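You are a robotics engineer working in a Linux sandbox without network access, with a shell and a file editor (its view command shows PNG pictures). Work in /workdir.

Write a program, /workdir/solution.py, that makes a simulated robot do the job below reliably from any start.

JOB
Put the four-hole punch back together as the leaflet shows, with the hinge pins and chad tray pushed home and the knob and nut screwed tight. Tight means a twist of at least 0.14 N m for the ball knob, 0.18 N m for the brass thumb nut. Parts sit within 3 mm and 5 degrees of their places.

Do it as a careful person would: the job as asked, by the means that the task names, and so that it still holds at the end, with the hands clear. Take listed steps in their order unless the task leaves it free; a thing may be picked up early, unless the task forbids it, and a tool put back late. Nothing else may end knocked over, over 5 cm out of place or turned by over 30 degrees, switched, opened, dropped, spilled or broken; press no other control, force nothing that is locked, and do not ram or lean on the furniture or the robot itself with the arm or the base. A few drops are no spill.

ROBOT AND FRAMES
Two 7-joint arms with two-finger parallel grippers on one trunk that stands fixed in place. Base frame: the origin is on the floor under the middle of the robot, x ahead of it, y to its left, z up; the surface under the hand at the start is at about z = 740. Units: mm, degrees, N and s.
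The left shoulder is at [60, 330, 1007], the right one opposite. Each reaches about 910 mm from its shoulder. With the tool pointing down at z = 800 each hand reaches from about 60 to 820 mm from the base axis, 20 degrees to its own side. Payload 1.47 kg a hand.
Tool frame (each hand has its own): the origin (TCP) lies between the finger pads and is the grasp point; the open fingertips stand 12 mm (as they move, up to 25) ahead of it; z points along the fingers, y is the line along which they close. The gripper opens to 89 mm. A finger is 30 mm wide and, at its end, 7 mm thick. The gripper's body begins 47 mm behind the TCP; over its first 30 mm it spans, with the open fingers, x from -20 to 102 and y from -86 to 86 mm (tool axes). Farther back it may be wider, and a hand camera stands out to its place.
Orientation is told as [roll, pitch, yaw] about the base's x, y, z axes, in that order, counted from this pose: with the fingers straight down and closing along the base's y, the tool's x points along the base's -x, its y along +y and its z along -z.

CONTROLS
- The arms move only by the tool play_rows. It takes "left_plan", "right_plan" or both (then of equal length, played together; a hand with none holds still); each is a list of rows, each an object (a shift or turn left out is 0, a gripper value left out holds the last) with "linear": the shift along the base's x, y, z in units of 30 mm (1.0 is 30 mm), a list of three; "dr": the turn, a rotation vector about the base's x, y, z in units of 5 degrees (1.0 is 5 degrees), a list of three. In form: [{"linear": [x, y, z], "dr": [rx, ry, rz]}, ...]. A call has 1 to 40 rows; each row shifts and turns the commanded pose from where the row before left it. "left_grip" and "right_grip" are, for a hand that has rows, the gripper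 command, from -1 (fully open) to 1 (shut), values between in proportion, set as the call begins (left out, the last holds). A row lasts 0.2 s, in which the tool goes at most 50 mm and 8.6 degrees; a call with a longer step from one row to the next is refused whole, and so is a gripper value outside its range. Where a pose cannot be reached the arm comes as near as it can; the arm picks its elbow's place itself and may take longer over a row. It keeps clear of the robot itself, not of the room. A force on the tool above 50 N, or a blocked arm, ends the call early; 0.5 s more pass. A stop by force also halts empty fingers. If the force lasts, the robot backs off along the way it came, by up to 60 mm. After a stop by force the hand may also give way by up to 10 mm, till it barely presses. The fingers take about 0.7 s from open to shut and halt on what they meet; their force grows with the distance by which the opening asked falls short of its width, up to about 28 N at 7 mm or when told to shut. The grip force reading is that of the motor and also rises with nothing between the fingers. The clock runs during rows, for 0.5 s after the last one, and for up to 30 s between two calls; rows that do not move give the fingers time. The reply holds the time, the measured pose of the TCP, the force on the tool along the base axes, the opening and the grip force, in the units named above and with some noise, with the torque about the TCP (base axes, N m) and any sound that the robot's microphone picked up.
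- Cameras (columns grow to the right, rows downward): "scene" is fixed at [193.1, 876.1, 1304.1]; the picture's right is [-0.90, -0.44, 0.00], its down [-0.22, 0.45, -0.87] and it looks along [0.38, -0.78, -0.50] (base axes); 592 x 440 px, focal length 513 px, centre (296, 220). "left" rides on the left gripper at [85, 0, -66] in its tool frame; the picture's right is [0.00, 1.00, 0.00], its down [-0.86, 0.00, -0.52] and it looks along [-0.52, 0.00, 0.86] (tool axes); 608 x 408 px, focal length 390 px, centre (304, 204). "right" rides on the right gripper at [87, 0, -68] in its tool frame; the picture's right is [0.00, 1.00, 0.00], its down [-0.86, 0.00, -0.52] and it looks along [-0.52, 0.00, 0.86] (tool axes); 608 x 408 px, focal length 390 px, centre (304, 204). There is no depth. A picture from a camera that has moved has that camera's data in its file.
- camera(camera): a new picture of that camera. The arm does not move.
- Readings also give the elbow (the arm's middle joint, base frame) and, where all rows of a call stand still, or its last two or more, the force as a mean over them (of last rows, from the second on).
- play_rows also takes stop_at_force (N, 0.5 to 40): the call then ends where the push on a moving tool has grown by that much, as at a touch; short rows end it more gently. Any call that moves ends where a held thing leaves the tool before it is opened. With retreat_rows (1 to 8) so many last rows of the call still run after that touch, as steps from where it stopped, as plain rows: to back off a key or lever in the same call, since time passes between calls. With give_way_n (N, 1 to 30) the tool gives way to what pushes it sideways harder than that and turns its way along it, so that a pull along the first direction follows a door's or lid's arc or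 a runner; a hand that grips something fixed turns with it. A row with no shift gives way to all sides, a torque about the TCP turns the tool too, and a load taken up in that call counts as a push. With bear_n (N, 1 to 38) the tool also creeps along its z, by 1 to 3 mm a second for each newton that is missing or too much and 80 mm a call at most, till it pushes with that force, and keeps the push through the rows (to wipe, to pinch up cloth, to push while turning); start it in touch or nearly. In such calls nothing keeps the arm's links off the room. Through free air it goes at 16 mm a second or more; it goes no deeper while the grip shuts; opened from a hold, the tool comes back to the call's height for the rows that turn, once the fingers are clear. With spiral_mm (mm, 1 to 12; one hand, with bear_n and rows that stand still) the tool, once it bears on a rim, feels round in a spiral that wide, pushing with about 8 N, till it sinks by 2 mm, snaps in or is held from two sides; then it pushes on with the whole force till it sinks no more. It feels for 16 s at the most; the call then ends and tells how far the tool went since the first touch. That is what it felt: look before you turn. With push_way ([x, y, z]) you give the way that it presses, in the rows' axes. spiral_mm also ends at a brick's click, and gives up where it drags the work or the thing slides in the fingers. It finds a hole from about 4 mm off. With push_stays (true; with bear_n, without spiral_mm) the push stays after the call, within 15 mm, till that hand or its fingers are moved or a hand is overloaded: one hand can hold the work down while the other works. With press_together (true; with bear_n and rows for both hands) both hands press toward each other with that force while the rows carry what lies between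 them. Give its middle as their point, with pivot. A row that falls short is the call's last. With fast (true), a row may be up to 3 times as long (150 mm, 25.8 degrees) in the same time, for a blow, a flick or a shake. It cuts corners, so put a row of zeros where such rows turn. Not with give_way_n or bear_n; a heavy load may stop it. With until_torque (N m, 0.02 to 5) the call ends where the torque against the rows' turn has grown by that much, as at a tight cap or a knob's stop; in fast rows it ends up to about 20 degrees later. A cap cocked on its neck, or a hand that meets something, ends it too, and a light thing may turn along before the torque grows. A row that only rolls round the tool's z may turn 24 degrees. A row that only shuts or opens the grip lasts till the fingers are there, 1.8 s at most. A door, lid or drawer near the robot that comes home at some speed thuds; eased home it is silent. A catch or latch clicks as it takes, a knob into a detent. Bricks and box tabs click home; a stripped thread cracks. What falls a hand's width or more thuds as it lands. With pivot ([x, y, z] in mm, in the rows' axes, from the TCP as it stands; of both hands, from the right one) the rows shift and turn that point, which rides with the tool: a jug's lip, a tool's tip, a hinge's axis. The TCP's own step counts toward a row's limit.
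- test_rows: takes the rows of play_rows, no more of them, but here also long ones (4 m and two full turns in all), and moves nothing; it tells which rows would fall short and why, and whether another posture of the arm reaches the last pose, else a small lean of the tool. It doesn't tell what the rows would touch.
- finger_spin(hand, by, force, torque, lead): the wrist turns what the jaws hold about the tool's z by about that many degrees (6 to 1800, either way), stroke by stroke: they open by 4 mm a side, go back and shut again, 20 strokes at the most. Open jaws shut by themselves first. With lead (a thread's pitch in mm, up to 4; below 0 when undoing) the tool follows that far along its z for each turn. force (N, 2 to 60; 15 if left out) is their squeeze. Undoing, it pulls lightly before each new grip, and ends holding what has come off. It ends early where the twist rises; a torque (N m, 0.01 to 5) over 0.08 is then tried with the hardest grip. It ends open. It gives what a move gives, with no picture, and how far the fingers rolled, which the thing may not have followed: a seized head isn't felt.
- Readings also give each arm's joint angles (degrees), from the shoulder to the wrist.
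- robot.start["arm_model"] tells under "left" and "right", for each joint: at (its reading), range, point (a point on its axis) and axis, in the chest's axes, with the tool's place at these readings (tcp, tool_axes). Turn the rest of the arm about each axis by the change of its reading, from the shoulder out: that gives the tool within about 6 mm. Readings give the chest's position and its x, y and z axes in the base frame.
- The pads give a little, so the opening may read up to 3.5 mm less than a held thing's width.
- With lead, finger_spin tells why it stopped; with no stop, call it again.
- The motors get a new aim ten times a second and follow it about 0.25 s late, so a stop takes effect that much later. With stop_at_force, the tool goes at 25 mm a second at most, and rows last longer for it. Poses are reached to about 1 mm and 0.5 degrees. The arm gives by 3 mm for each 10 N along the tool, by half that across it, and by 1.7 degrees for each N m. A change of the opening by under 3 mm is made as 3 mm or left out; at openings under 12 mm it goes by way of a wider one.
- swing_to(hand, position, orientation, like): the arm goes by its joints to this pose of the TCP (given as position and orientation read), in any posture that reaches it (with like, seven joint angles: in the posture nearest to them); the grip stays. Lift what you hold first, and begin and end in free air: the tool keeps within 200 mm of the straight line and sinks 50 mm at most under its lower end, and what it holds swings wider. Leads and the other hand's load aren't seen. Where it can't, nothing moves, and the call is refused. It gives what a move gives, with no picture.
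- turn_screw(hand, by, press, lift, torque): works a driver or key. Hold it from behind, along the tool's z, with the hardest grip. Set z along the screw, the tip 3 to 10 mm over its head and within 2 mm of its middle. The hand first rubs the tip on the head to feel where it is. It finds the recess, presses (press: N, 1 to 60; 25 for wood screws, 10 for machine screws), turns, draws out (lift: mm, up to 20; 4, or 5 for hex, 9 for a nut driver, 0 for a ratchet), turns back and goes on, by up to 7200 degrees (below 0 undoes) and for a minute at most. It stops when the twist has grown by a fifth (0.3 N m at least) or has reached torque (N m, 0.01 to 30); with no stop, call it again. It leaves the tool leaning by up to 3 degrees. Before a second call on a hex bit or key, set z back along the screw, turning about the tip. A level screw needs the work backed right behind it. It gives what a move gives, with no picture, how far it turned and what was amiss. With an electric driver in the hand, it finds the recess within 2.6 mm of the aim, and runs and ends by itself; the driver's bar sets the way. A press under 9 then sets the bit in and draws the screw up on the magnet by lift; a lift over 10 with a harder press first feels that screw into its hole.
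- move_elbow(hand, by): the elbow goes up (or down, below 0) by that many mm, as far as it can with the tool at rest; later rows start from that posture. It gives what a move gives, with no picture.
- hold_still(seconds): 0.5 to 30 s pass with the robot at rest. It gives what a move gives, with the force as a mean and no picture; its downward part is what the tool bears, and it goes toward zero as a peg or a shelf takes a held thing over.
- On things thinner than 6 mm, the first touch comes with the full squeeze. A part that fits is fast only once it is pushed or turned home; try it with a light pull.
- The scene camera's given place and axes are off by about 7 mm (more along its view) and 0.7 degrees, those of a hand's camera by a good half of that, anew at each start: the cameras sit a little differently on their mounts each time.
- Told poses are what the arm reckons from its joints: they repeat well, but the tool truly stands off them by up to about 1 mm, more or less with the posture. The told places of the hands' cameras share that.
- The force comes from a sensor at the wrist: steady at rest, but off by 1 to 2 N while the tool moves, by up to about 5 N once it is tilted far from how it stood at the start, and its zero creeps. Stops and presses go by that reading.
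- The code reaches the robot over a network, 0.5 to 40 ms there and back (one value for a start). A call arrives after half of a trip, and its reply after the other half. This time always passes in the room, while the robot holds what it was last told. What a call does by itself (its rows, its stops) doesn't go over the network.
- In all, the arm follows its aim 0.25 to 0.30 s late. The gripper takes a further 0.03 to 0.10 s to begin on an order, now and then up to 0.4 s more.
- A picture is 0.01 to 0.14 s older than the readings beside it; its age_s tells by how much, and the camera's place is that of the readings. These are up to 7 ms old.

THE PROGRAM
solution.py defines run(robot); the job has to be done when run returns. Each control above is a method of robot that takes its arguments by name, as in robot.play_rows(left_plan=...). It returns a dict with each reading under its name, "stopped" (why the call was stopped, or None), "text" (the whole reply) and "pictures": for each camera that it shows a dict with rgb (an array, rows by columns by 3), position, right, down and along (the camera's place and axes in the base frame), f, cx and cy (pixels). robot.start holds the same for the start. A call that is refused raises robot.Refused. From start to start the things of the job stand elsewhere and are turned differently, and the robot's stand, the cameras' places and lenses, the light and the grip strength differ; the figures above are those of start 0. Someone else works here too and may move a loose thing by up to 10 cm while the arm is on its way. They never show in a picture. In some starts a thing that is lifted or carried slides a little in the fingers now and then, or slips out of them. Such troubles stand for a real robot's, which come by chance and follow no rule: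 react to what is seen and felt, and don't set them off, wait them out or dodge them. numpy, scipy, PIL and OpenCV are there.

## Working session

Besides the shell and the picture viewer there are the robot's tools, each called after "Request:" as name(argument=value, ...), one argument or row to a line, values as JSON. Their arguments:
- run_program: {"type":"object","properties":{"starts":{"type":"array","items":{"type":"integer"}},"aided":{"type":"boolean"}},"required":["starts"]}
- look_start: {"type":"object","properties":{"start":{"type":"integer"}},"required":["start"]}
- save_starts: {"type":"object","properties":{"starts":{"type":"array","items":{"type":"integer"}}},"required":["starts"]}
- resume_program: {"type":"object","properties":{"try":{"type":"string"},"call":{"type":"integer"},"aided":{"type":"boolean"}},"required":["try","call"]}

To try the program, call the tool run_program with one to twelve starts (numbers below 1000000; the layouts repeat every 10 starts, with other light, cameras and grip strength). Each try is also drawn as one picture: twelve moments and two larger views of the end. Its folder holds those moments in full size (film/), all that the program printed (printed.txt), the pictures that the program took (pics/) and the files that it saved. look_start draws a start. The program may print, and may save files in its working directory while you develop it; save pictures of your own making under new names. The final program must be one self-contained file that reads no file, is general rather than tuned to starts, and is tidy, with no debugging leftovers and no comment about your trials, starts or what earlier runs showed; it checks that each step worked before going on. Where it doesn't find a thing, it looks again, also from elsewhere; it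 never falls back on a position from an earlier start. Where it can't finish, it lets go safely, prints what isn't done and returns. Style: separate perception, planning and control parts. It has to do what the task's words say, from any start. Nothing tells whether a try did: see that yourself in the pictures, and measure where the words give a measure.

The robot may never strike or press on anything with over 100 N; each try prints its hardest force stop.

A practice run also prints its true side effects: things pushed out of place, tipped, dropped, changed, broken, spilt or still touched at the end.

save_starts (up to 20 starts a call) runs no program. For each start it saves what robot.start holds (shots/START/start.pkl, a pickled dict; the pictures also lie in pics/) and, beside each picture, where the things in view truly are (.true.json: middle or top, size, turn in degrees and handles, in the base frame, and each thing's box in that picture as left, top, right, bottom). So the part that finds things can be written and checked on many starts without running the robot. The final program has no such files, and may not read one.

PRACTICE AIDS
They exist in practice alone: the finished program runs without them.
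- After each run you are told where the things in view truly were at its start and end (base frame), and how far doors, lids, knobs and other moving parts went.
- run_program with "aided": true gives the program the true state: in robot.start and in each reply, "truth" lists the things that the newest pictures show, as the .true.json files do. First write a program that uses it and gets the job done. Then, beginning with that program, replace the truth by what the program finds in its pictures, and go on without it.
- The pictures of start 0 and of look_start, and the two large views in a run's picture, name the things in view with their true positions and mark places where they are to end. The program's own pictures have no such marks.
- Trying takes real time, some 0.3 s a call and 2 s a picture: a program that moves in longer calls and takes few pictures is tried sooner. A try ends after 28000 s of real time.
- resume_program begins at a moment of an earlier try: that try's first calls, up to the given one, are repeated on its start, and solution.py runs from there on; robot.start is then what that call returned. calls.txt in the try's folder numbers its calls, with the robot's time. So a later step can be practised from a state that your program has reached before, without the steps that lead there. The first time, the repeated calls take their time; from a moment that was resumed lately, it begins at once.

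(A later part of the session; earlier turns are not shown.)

Request:
run_program(
  starts=[0],
  aided=true,
)

```text
start 0: the program ran to its end; ended at 181 s after 171 calls; force stops 0; side effects: none; picture: runs/003_start0/film.png
truly, at the start (base frame, mm): punch bed middle [619.0, 12.0, 792.0], turned -91.0 degrees; punch head middle [495.0, -112.0, 753.0], turned -136.0 degrees; return spring middle [655.0, 514.0, 751.0], turned 33.0 degrees; punch pin middle [853.0, 255.0, 764.0], turned -107.0 degrees; punch head middle [538.0, -408.0, 753.0], turned 96.0 degrees; return spring middle [612.0, 383.0, 751.0], turned 24.0 degrees; punch pin middle [760.0, 410.0, 764.0], turned 25.0 degrees; punch head middle [572.0, -241.0, 753.0], turned -97.0 degrees; return spring middle [427.0, 99.0, 751.0], turned -95.0 degrees; punch pin middle [611.0, 327.0, 764.0], turned 36.0 degrees; punch head middle [684.0, -309.0, 753.0], turned 123.0 degrees; return spring middle [714.0, 364.0, 751.0], turned 38.0 degrees; punch pin middle [705.0, 485.0, 764.0], turned 6.0 degrees; punch lever plate middle [456.0, 292.0, 751.0], turned -91.0 degrees; hinge pin middle [419.0, 51.0, 748.0], turned -37.0 degrees; hinge pin middle [359.0, -25.0, 748.0], turned -8.0 degrees
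truly, at the end (base frame, mm): punch bed middle [619.0, 12.0, 792.0], turned -91.0 degrees; punch head middle [495.0, -112.0, 753.0], turned -136.0 degrees; return spring middle [655.0, 514.0, 751.0], turned 33.0 degrees; punch pin middle [853.0, 255.0, 764.0], turned -107.0 degrees; punch head middle [538.0, -408.0, 753.0], turned 96.0 degrees; return spring middle [612.0, 383.0, 751.0], turned 24.0 degrees; punch pin middle [760.0, 410.0, 764.0], turned 25.0 degrees; punch head middle [572.0, -241.0, 753.0], turned -97.0 degrees; return spring middle [427.0, 99.0, 751.0], turned -95.0 degrees; punch pin middle [611.0, 327.0, 764.0], turned 36.0 degrees; punch head middle [684.0, -309.0, 753.0], turned 123.0 degrees; return spring middle [714.0, 364.0, 751.0], turned 38.0 degrees; punch pin middle [705.0, 485.0, 764.0], turned 6.0 degrees; punch lever plate middle [456.0, 292.0, 751.0], turned -91.0 degrees; hinge pin middle [419.0, 51.0, 748.0], turned -37.0 degrees; hinge pin middle [359.0, -25.0, 748.0], turned -8.0 degrees
eft [483.5 292.  951.4] -> [483.5, 291.5, 951.1] [-0.1, 27.6, 0.1] F [0.1, 0.7, 0.0] w 88.8 t 124.3 None []
move left [385.8 292.  940.7] -> [385.2, 291.6, 941.4] [0.0, 0.0, -0.1] F [0.2, -0.1, 0.0] w 88.8 t 126.7 None []
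move left [456.  362.2 940.7] -> [431.3, 337.0, 941.2] [0.0, 0.1, -58.5] F [0.0, 0.3, 0.3] w 88.8 t 130.3 None []
move left [525.2 304.2 940.7] -> [430.5, 335.2, 942.5] [0.0, 0.1, -58.4] F [0.1, 0.3, 0.0] w 88.8 t 132.2 None []
move left [500.  436.7 827.7] -> [430.6, 335.3, 942.4] [0.0, 0.1, -58.4] F [-0.1, 0.4, 0.1] w 88.8 t 134.0 None []
move left [611.  373.5 865.1] -> [431.2, 335.7, 941.9] [0.1, 0.1, -58.4] F [0.2, 0.2, 0.0] w 88.8 t 135.8 None []
move left [644.  355.  861.5] -> [643.3, 355.0, 861.6] [0.0, 28.3, 0.2] F [0.5, 0.7, -0.5] w 88.8 t 139.3 None []
move left [565.9 355.  856.8] -> [566.4, 354.4, 856.4] [0.1, -15.1, -0.4] F [-0.3, 0.5, -0.3] w 88.8 t 142.2 None []
move left [456 292 950] -> [455.4, 292.2, 950.9] [-0.1, 0.0, 0.1] F [0.3, 0.0, 0.3] w 88.8 t 144.6 None []
move left [513.6 100.  841.5] -> [513.7, 99.8, 840.9] [0.2, 28.2, 0.1] F [-0.1, 0.9, -0.3] w 88.8 t 146.4 None []
move left [480.  113.3 846.6] -> [487.3, 112.5, 843.5] [-4.3, 5.4, -71.1] F [0.2, 0.5, 0.2] w 88.8 t 150.1 None []
move left [520 200 950] -> [519.7, 199.9, 949.5] [0.2, -0.1, -0.1] F [-0.2, -0.1, -0.2] w 88.8 t 153.5 None []
move left [642.5 165.  901.5] -> [630.1, 168.6, 905.3] [0.1, 25.3, 0.2] F [-0.2, 0.4, 0.1] w 88.8 t 155.3 None []
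move left [566.9 165.  897.9] -> [567.0, 164.9, 898.8] [-0.3, -10.0, 0.0] F [0.2, 0.5, -0.5] w 88.8 t 158.1 None []
move left [610.  208.1 897.9] -> [591.8, 190.4, 898.6] [-0.1, -10.1, -52.8] F [0.1, 0.3, 0.0] w 88.8 t 161.4 None []
move left [ 560  200 1000] -> [560.1, 199.8, 1000.0] [0.0, 0.1, -0.2] F [0.5, 0.1, 0.1] w 88.8 t 164.4 None []
move left [620.   58.9 998. ] -> [595.8, 116.5, 997.9] [2.0, 5.8, -53.1] F [0.0, 0.6, -0.2] w 88.8 t 166.7 None []
move left [586.8  45.2 998. ] -> [588.3, 50.4, 997.5] [0.0, 9.8, -45.7] F [0.1, 0.4, 0.3] w 88.8 t 169.7 None []
move left [ 613.4   12.  1002.7] -> [587.2, 49.2, 997.9] [0.1, 9.9, -44.8] F [0.0, 0.3, 0.2] w 88.8 t 172.3 None []
move left [534.2  12.  986.4] -> [534.7, 12.6, 986.8] [0.0, -0.1, 0.1] F [0.2, 0.5, -0.1] w 88.8 t 175.1 None []
move left [ 600  300 1000] -> [600.9, 299.2, 1000.7] [-0.3, 0.0, 0.2] F [-0.3, 0.4, 0.2] w 88.8 t 178.2 None []
move left [725.7 322.9 986.4] -> [700.6, 318.0, 988.4] [0.2, 0.0, -24.2] F [-0.4, 0.3, -0.1] w 88.8 t 179.6 None []
```

```bash
cd /workdir; cut -c1-100 runs/003_start0/printed.txt | head -48; cd runs/003_start0/pics; F=($(ls 0*right.png 1*right.png| tail -n +2)); echo ${#F[@]}; python3 /workdir/dev/mont.py -r -g 0.7 ${F[@]:0:12}; python3 /workdir/dev/mont.py -r -g 0.7 ${F[@]:12:12} -o /workdir/pics/m2.png
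```

```text
move left [ 350  450 1100] -> [349.6, 450.1, 1100.4] [-0.2, -0.1, 0.1] F [-0.3, -0.3, 1.0] w 88.8 t 
move right [536.2  12.  984.4] -> [536.4, 13.3, 985.1] [-0.1, 0.1, 0.1] F [0.2, -0.2, 0.4] w 88.8 t 
move right [ 614.6   12.  1000.1] -> [587.2, 11.3, 994.1] [-0.1, 13.2, 0.0] F [0.3, -0.4, -0.1] w 88
move right [588.  -20.  995.7] -> [587.8, -19.6, 995.3] [0.2, 9.9, 45.1] F [0.1, -0.2, -0.1] w 88.8 
move right [588.   44.  995.7] -> [588.5, 43.7, 995.2] [-0.2, 10.5, -45.0] F [0.5, 0.0, -0.3] w 88.8
move right [620.   57.3 995.7] -> [620.0, 57.2, 995.5] [0.0, 9.8, -90.1] F [0.3, 0.0, -0.4] w 88.8 t
move right [ 626.2 -112.1  907.7] -> [625.5, -112.5, 908.0] [0.2, 14.8, -60.0] F [0.2, 0.2, -0.4] w 
move right [ 650.4 -110.   905.3] -> [642.2, -111.2, 906.3] [-1.3, 22.2, -16.4] F [0.7, -0.1, -0.2] 
move right [ 593.  -110.   903.8] -> [593.2, -111.3, 903.2] [-0.2, -0.1, -0.2] F [0.0, -0.4, -0.3] w
move right [ 550.9 -110.   885.1] -> [550.7, -109.7, 885.0] [0.2, -20.3, 0.1] F [0.0, 0.0, 0.1] w 88
move right [626.2   7.9 907.7] -> [625.9, 8.2, 906.6] [-0.3, 14.9, -60.3] F [0.7, 0.1, -0.1] w 88.8 
move right [650.4  10.  905.3] -> [635.2, 7.8, 905.9] [-1.3, 19.0, -37.1] F [0.1, -0.2, -0.3] w 88.8
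move right [593.   10.  903.8] -> [593.5, 10.0, 903.1] [-0.1, -0.1, 0.4] F [0.3, 0.1, -0.4] w 88.8 t
move right [550.9  10.  885.1] -> [551.3, 9.4, 885.4] [-0.1, -19.9, -0.1] F [0.3, -0.1, 0.2] w 88.8 
move right [626.2 127.9 907.7] -> [618.8, 119.0, 905.0] [1.3, 12.3, -55.1] F [0.2, 0.2, 0.2] w 88.8 
move right [650.4 130.  905.3] -> [619.2, 118.5, 906.2] [1.5, 12.3, -54.5] F [0.1, -0.1, -0.1] w 88.
move right [593.  130.  903.8] -> [613.6, 118.8, 905.7] [2.2, 10.6, -45.9] F [0.2, 0.3, -0.1] w 88.8
move right [550.9 130.  885.1] -> [551.3, 128.8, 885.5] [-0.2, -20.0, 0.2] F [-0.1, -0.4, -0.2] w 88
move right [629.7 121.  908.4] -> [628.7, 122.1, 908.8] [0.1, -15.0, 55.2] F [-0.6, 0.2, 0.4] w 88.8
move right [560   0 960] -> [560.0, 0.4, 959.7] [0.3, 0.0, -0.2] F [0.1, 0.2, -0.1] w 88.8 t 56.3 No
move right [ 629.7 -101.   908.4] -> [629.3, -101.1, 909.0] [-0.1, -15.0, -54.5] F [-0.2, 0.2, 0.1] 
move right [ 500 -150  960] -> [500.1, -149.6, 960.9] [0.0, -0.2, -0.1] F [0.6, -0.2, 0.3] w 88.8 t 
move right [ 441.6 -100.   860. ] -> [441.8, -100.6, 859.3] [0.0, -30.0, 0.2] F [0.0, 0.1, 0.2] w 88
move right [ 500 -150  900] -> [499.9, -148.6, 900.7] [-0.2, 0.1, -0.1] F [0.3, 0.2, 0.2] w 88.8 t 6
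move right [ 607.5 -241.   828.9] -> [607.2, -242.0, 828.5] [-0.2, 27.9, -0.3] F [0.0, 0.3, -0.1] w 
move right [ 571.  -241.   837.5] -> [571.3, -242.0, 838.2] [0.0, 0.1, 0.2] F [-0.1, -0.2, 0.2] w 88
move right [ 572.  -240.   837.5] -> [572.0, -239.9, 835.8] [-0.1, -0.1, -90.2] F [0.3, -0.2, 0.0] w
move right [515.  -30.  838.8] -> [515.0, -29.9, 837.8] [0.1, 28.2, 0.1] F [0.0, -0.2, 0.0] w 88.8 t
move right [459.  -30.  843.7] -> [458.7, -30.2, 843.8] [0.0, -9.9, 0.2] F [-0.1, -0.1, -0.2] w 88.8
move right [ 400 -150  900] -> [399.3, -149.5, 900.5] [0.3, -0.4, 0.0] F [-0.3, 0.0, 0.0] w 88.8 t 8
move right [395.1 -25.  806.9] -> [395.4, -25.8, 806.5] [-0.6, 28.6, -0.3] F [0.5, -0.3, 0.1] w 88.8
move right [363.2 -25.  816.9] -> [363.9, -25.4, 816.1] [-0.2, -0.2, 0.0] F [0.4, 0.1, -0.1] w 88.8 
move right [359.  -29.2 816.9] -> [358.8, -30.1, 816.9] [0.0, -0.1, -90.3] F [-0.2, 0.3, -0.2] w 88.
move right [ 400 -150  950] -> [399.6, -149.9, 950.8] [0.2, 0.0, 0.4] F [0.2, -0.1, -0.1] w 88.8 t 9
move right [ 439.4 -240.   926.7] -> [439.0, -240.0, 926.5] [-0.1, 28.2, -0.4] F [0.3, 0.0, 0.0] w 8
move right [ 352.1 -240.   919.6] -> [352.2, -239.8, 919.6] [0.1, -0.1, 0.5] F [0.3, 0.0, -0.2] w 88
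move right [ 410.  -182.1  919.6] -> [409.7, -182.2, 919.6] [-0.1, 0.0, -90.4] F [0.0, -0.1, -0.1] w
move right [ 467.  -229.9  919.6] -> [466.9, -228.5, 919.7] [0.2, 0.0, -170.0] F [0.3, 0.2, -0.1] w 
move right [ 350.  -238.7  842.6] -> [348.8, -239.3, 842.5] [0.1, -0.1, -89.8] F [-0.3, 0.0, 0.0] w 
move right [ 384.4 -250.   836.8] -> [385.1, -249.7, 836.3] [-0.4, 27.9, 0.0] F [0.2, -0.2, -0.2] w 
move right [ 338.7 -250.   842.6] -> [339.3, -250.0, 842.6] [0.0, -0.1, 0.1] F [0.1, 0.2, 0.1] w 88.
move right [ 400 -350 1050] -> [400.0, -350.2, 1049.7] [0.1, 0.1, 0.1] F [0.1, 0.0, 0.1] w 88.8 t 12
move left [456 292 950] -> [455.9, 292.9, 950.4] [0.1, 0.1, 0.1] F [0.0, 1.1, 0.4] w 88.8 t 122.9 No
move left [483.5 292.  951.4] -> [483.5, 291.5, 951.1] [-0.1, 27.6, 0.1] F [0.1, 0.7, 0.0] w 88.8 t 
move left [385.8 292.  940.7] -> [385.2, 291.6, 941.4] [0.0, 0.0, -0.1] F [0.2, -0.1, 0.0] w 88.8 t 
move left [456.  362.2 940.7] -> [431.3, 337.0, 941.2] [0.0, 0.1, -58.5] F [0.0, 0.3, 0.3] w 88.8 t 
move left [525.2 304.2 940.7] -> [430.5, 335.2, 942.5] [0.0, 0.1, -58.4] F [0.1, 0.3, 0.0] w 88.8 t 
move left [500.  436.7 827.7] -> [430.6, 335.3, 942.4] [0.0, 0.1, -58.4] F [-0.1, 0.4, 0.1] w 88.8 t
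35
```

View /workdir/pics/m.png

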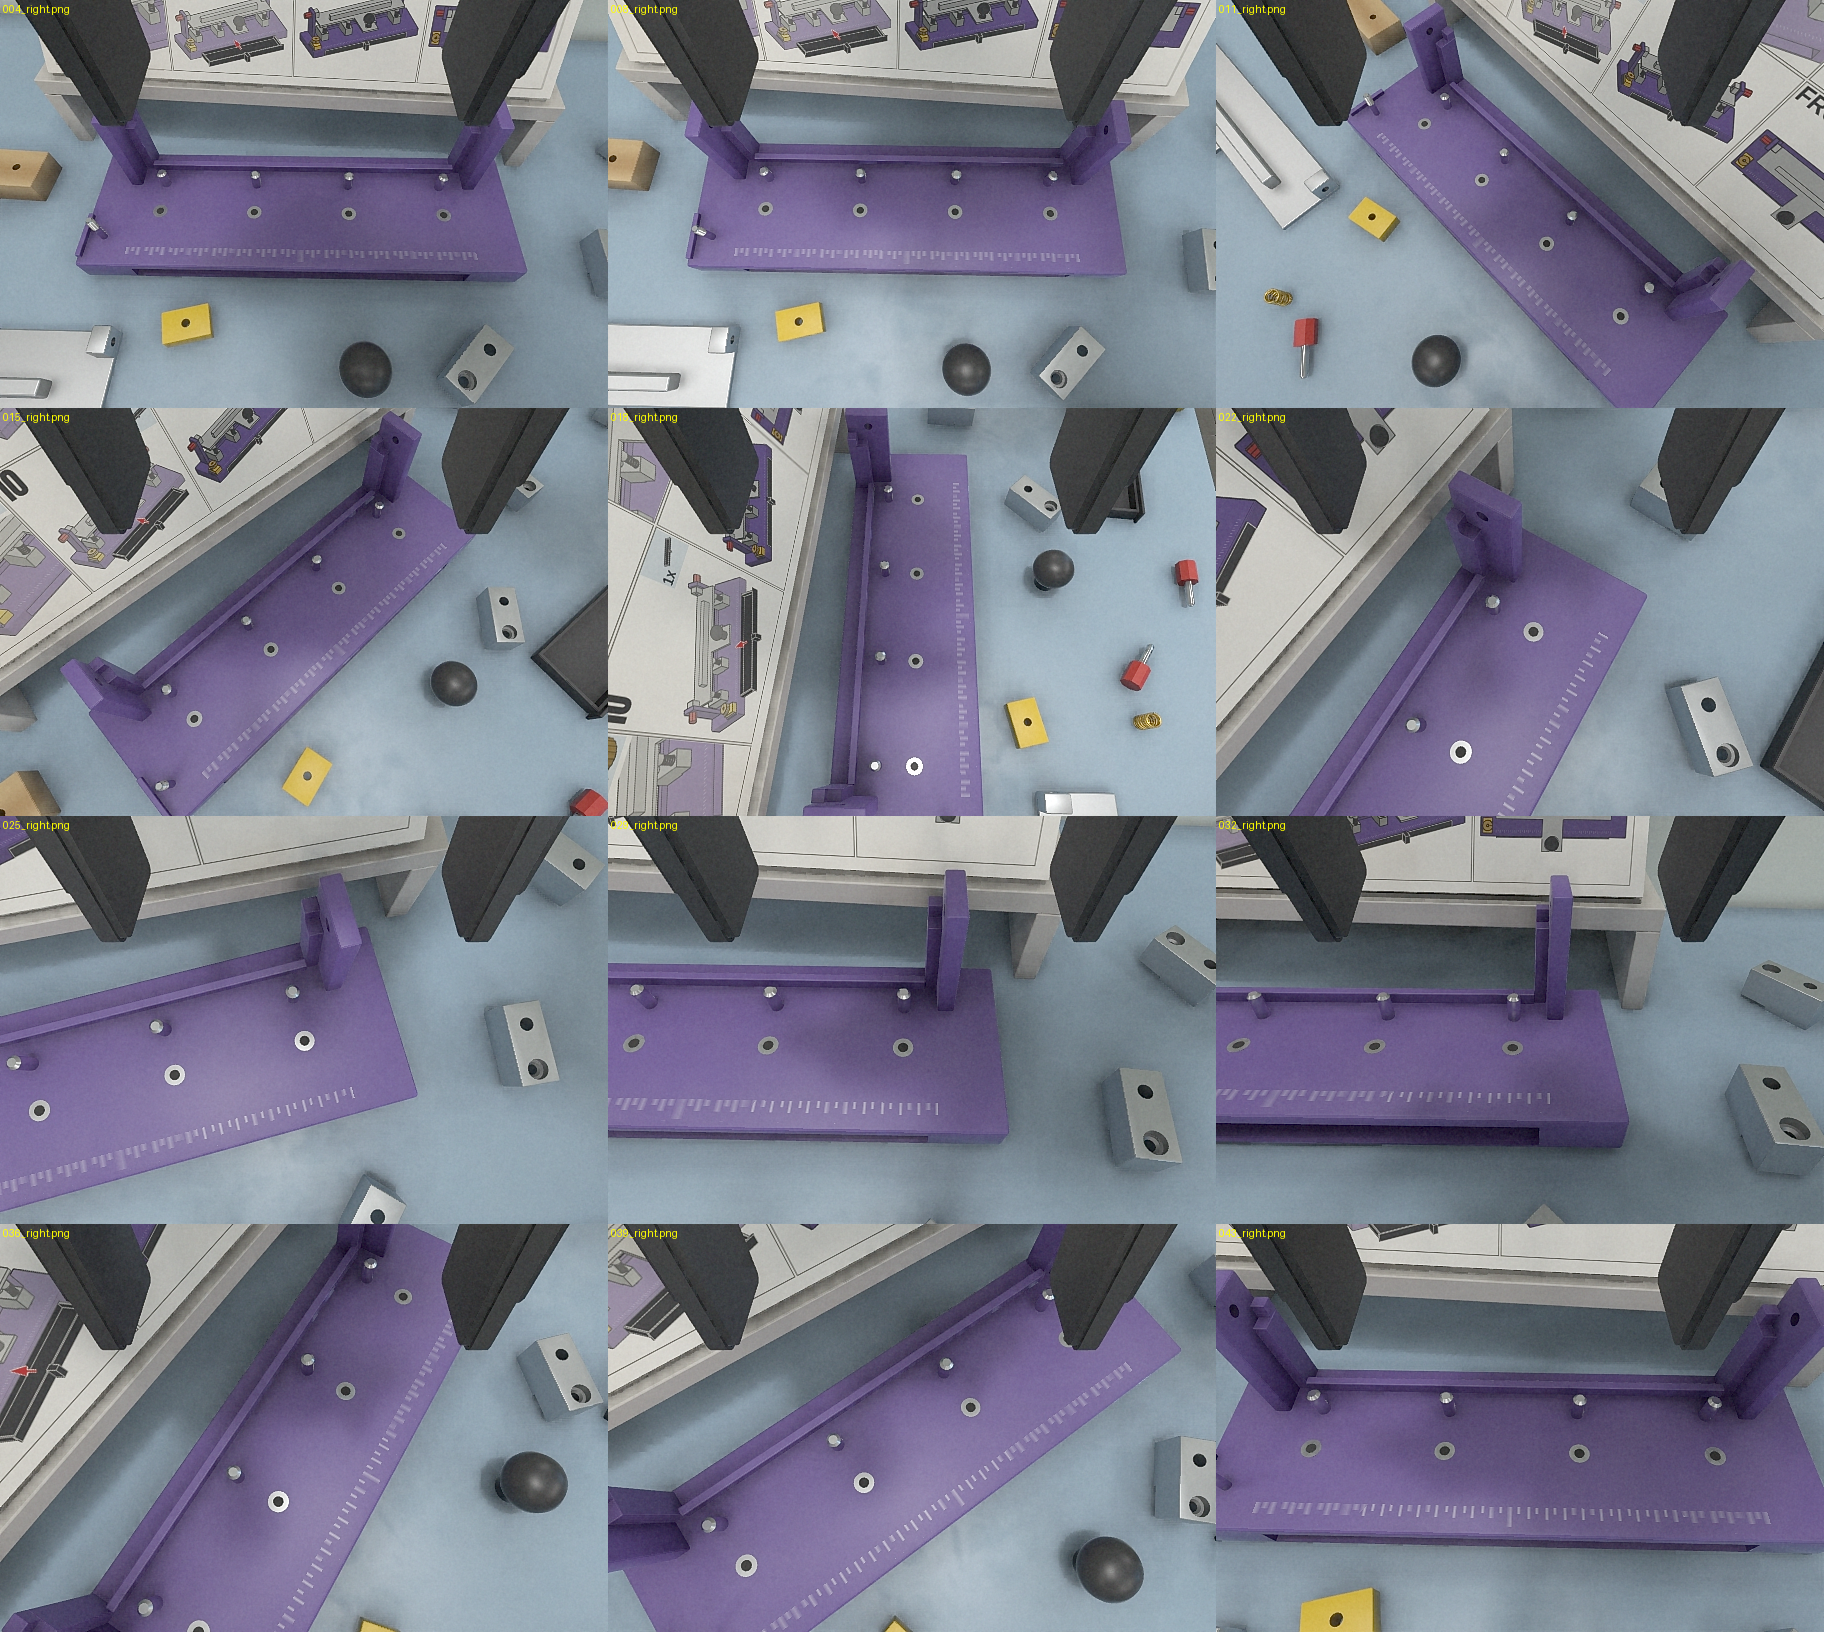

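View /workdir/pics/m2.png

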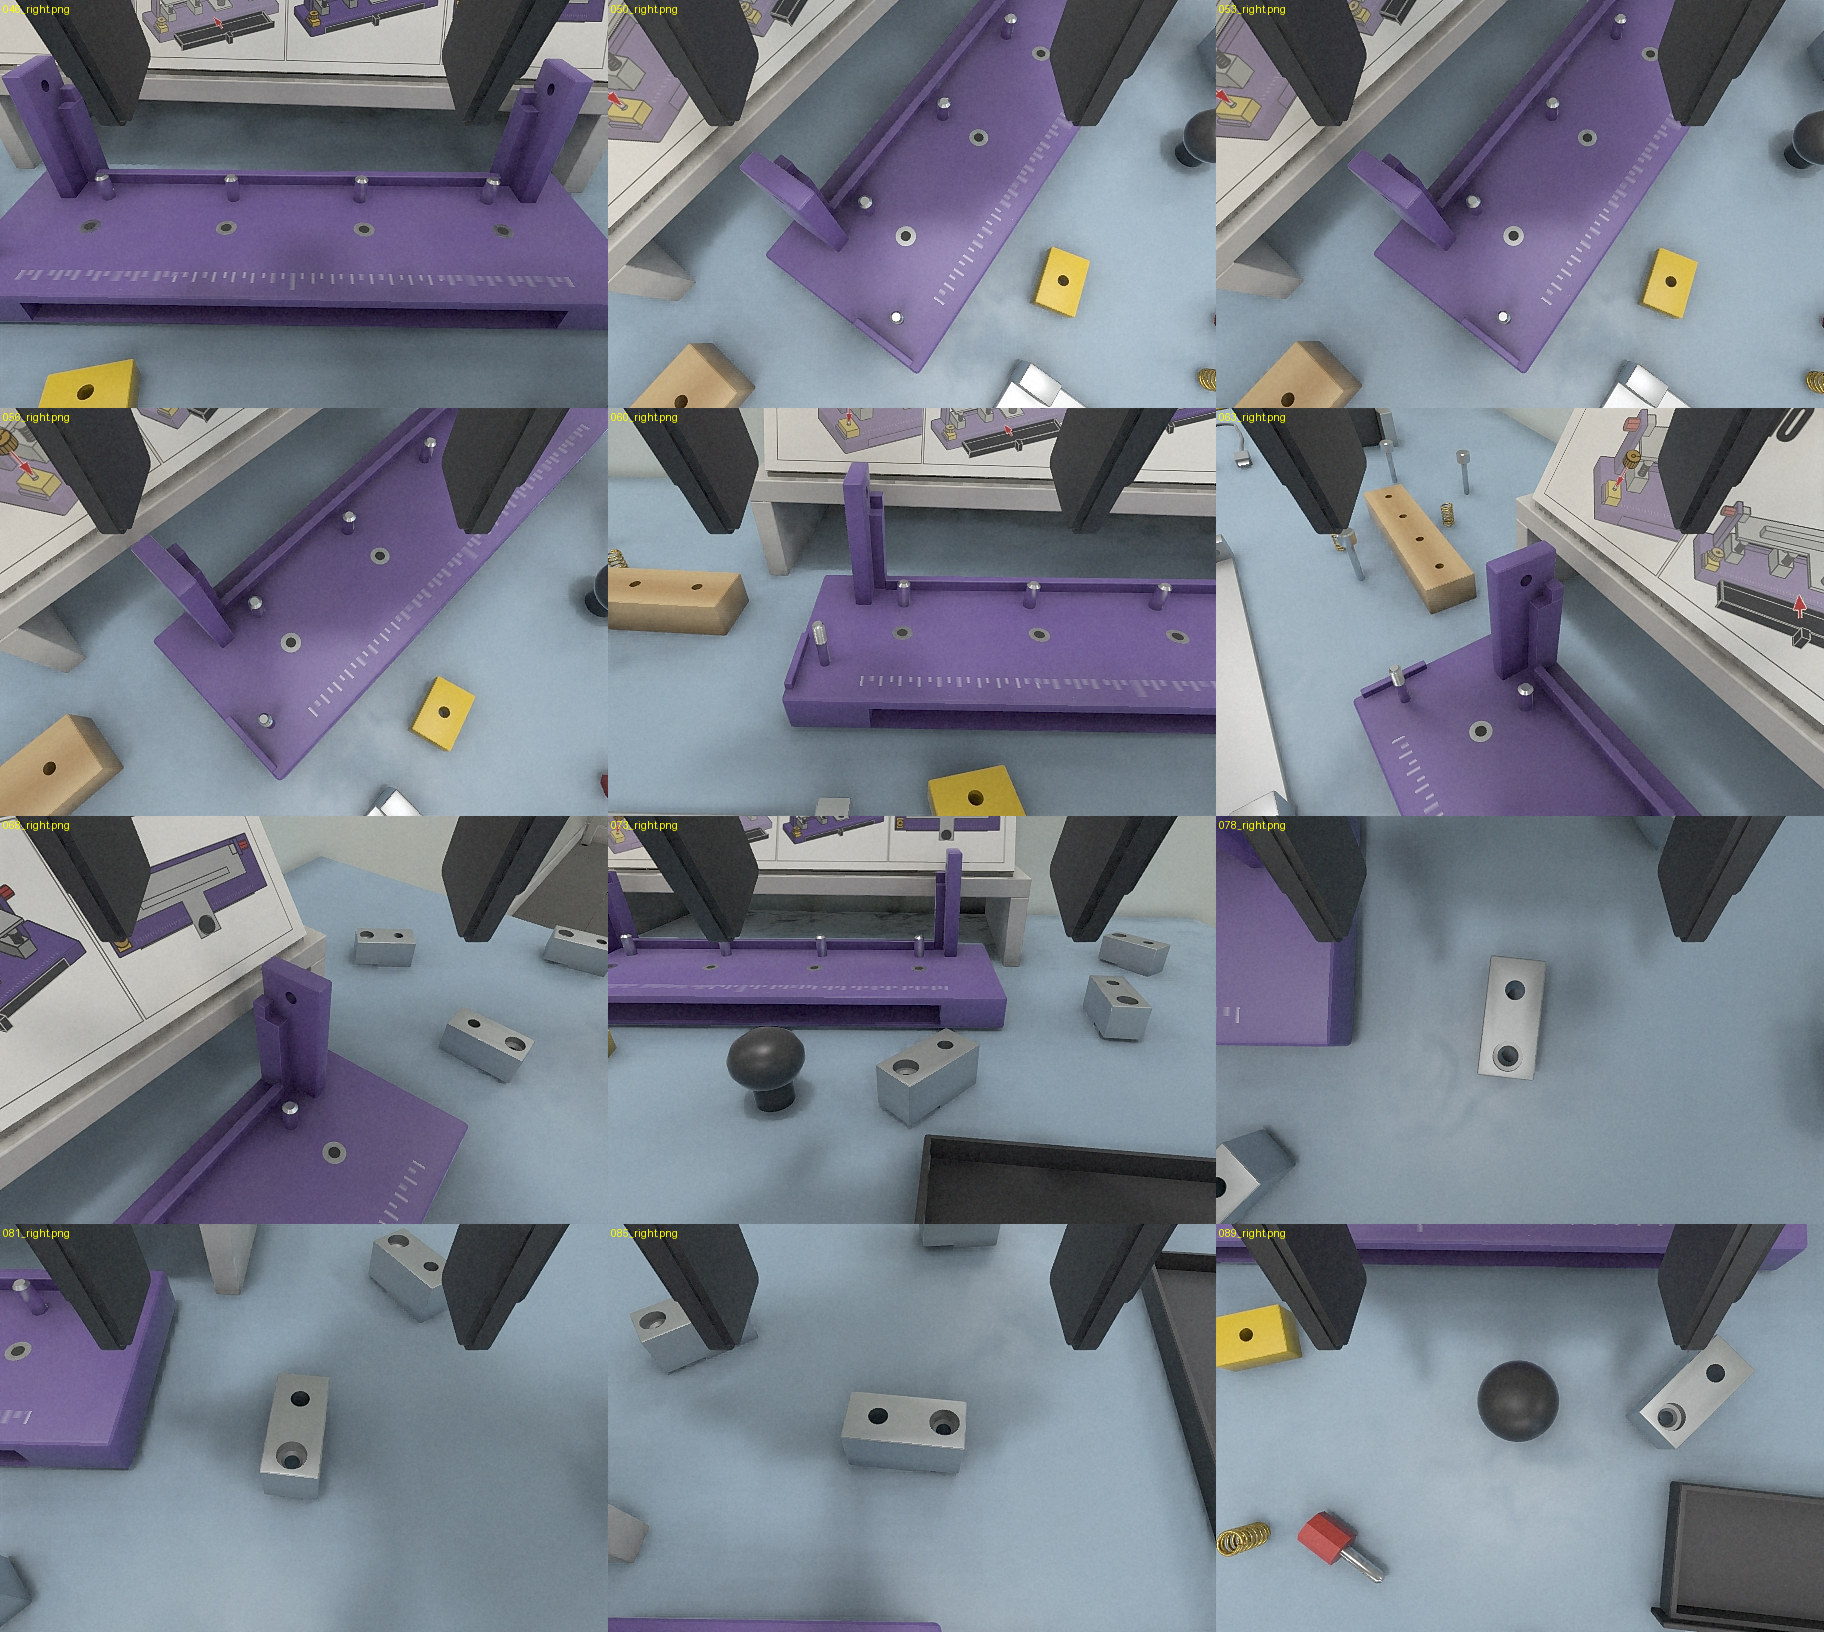

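```bash
cd /workdir/runs/003_start0/pics; F=($(ls 0*right.png 1*right.png| tail -n +2)); L=($(ls *left.png| tail -n +2)); echo ${L[@]}; python3 /workdir/dev/mont.py -r -g 0.7 ${F[@]:24:11} ${L[0]}; python3 /workdir/dev/mont.py -r -g 0.7 ${L[1]} ${L[2]} ${L[@]:6:7} ${L[13]} ${L[16]} ${L[17]} -o /workdir/pics/m2.png
```

```text
136_left.png 139_left.png 142_left.png 146_left.png 149_left.png 152_left.png 156_left.png 159_left.png 164_left.png 167_left.png 172_left.png 175_left.png 178_left.png 183_left.png 186_left.png 190_left.png 193_left.png 197_left.png
```

View /workdir/pics/m.png

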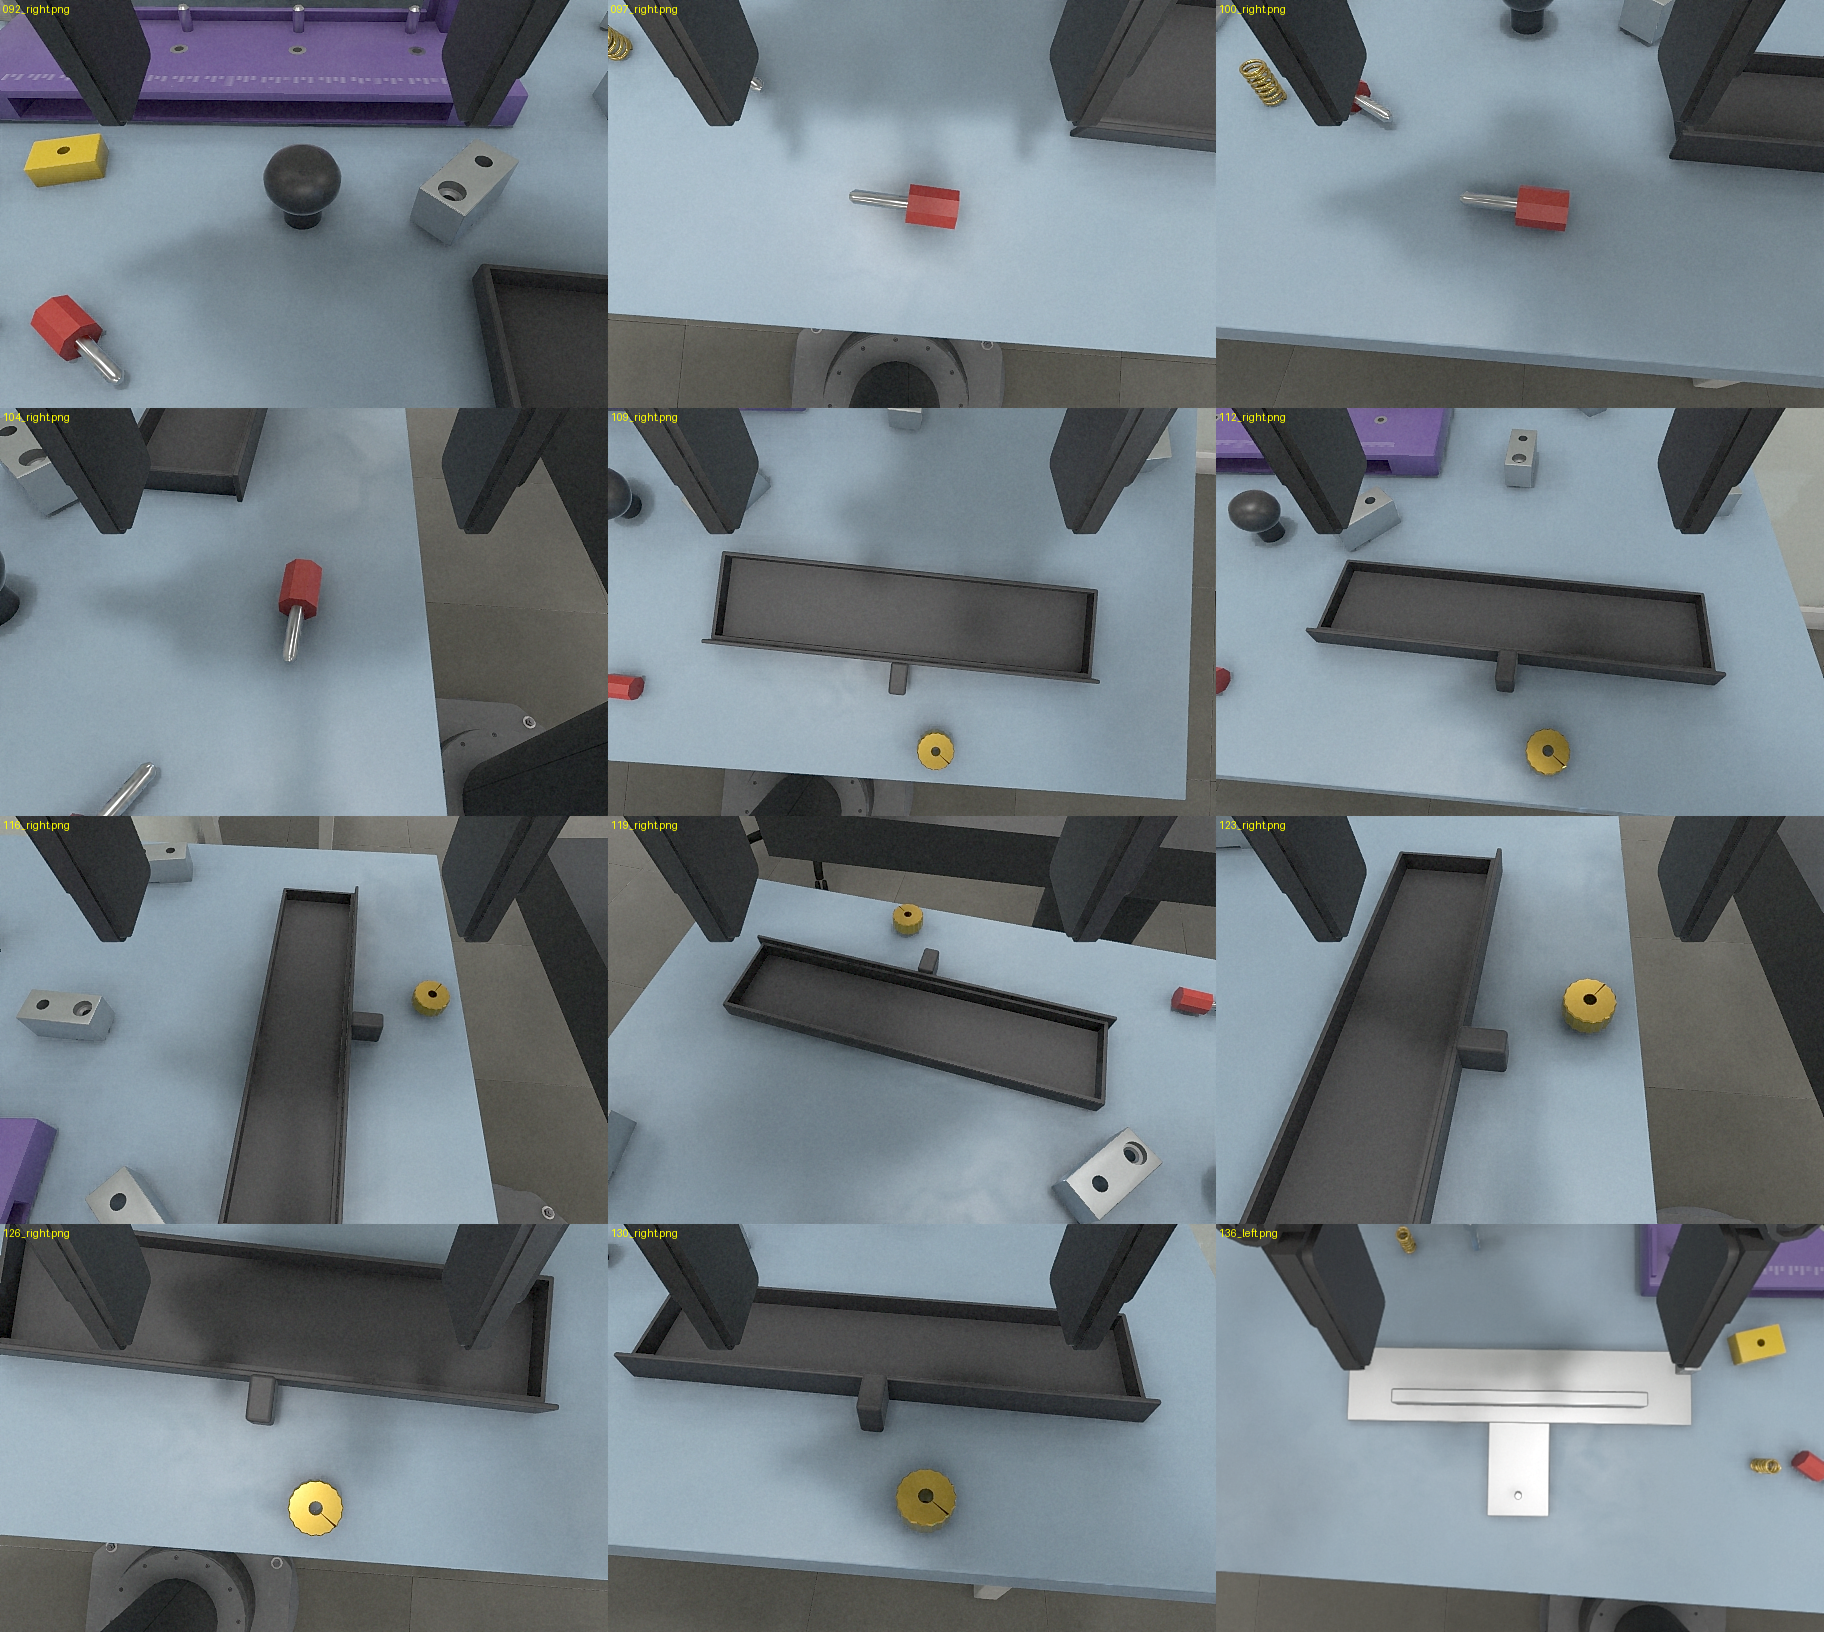

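View /workdir/pics/m2.png

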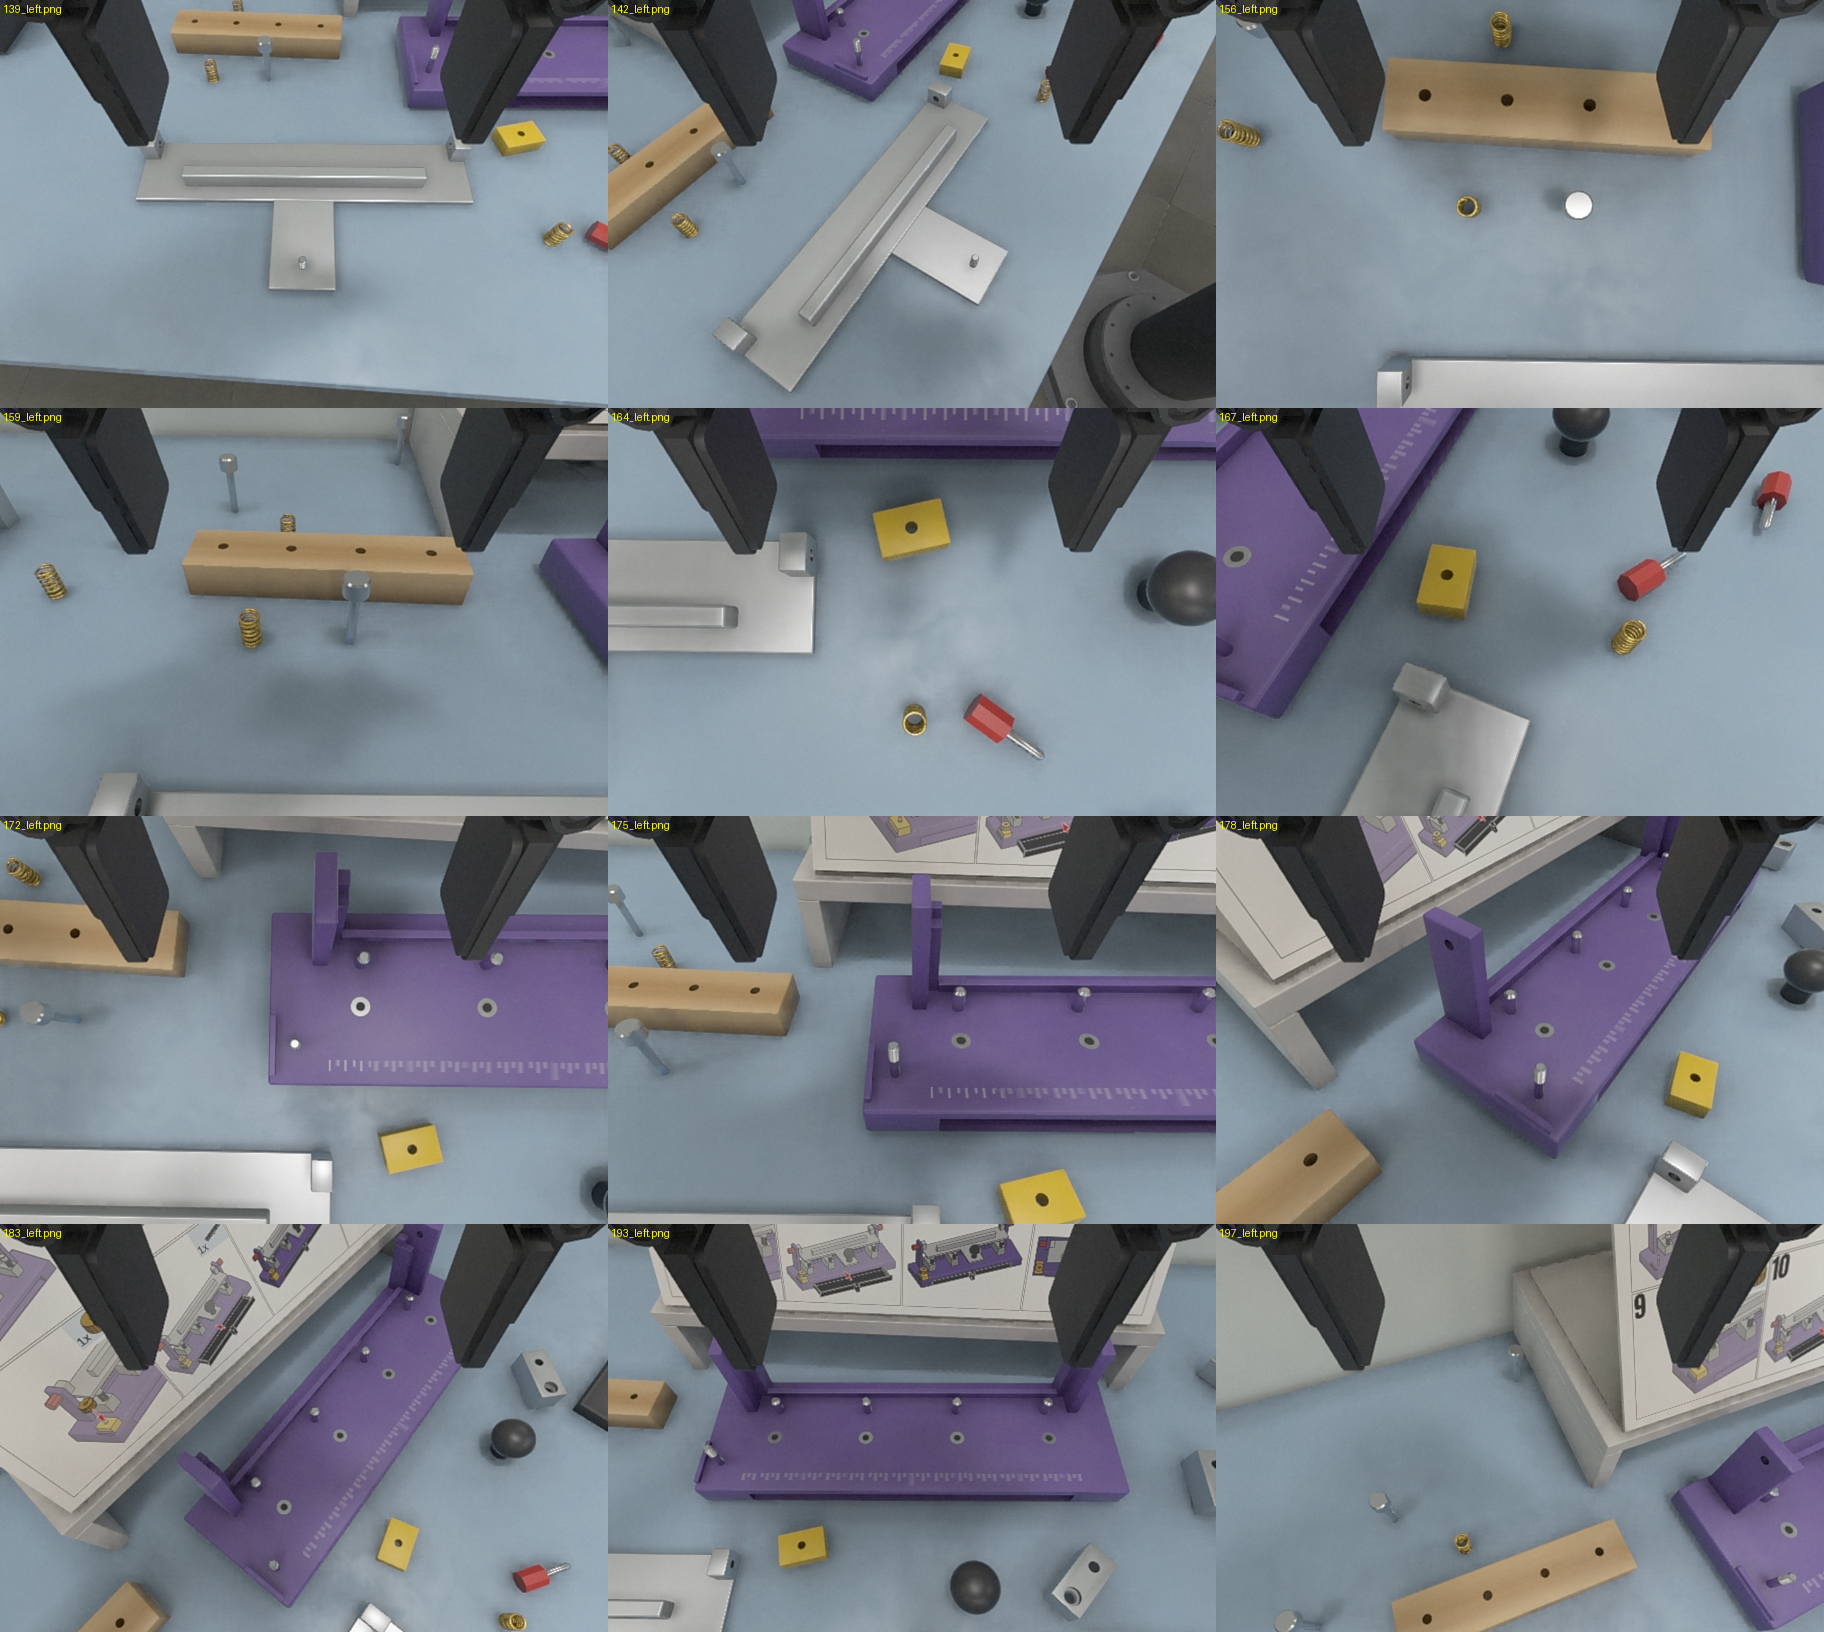

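Request:
save_starts(
  starts=[10,20,30,40,50,60,18,28,38,12,22,32,17,27,19,29,14,24,15,16],
)

```text
shots/10: start.pkl, pics/000_scene.true.json, pics/000_right.true.json, pics/000_left.true.json
shots/20: start.pkl, pics/000_scene.true.json, pics/000_right.true.json, pics/000_left.true.json
shots/30: start.pkl, pics/000_scene.true.json, pics/000_right.true.json, pics/000_left.true.json
shots/40: start.pkl, pics/000_scene.true.json, pics/000_right.true.json, pics/000_left.true.json
shots/50: start.pkl, pics/000_scene.true.json, pics/000_right.true.json, pics/000_left.true.json
shots/60: start.pkl, pics/000_scene.true.json, pics/000_right.true.json, pics/000_left.true.json
shots/18: start.pkl, pics/000_scene.true.json, pics/000_right.true.json, pics/000_left.true.json
shots/28: start.pkl, pics/000_scene.true.json, pics/000_right.true.json, pics/000_left.true.json
shots/38: start.pkl, pics/000_scene.true.json, pics/000_right.true.json, pics/000_left.true.json
shots/12: start.pkl, pics/000_scene.true.json, pics/000_right.true.json, pics/000_left.true.json
shots/22: start.pkl, pics/000_scene.true.json, pics/000_right.true.json, pics/000_left.true.json
shots/32: start.pkl, pics/000_scene.true.json, pics/000_right.true.json, pics/000_left.true.json
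shots/17: start.pkl, pics/000_scene.true.json, pics/000_right.true.json, pics/000_left.true.json
shots/27: start.pkl, pics/000_scene.true.json, pics/000_right.true.json, pics/000_left.true.json
shots/19: start.pkl, pics/000_scene.true.json, pics/000_right.true.json, pics/000_left.true.json
shots/29: start.pkl, pics/000_scene.true.json, pics/000_right.true.json, pics/000_left.true.json
shots/14: start.pkl, pics/000_scene.true.json, pics/000_right.true.json, pics/000_left.true.json
shots/24: start.pkl, pics/000_scene.true.json, pics/000_right.true.json, pics/000_left.true.json
shots/15: start.pkl, pics/000_scene.true.json, pics/000_right.true.json, pics/000_left.true.json
shots/16: start.pkl, pics/000_scene.true.json, pics/000_right.true.json, pics/000_left.true.json
```

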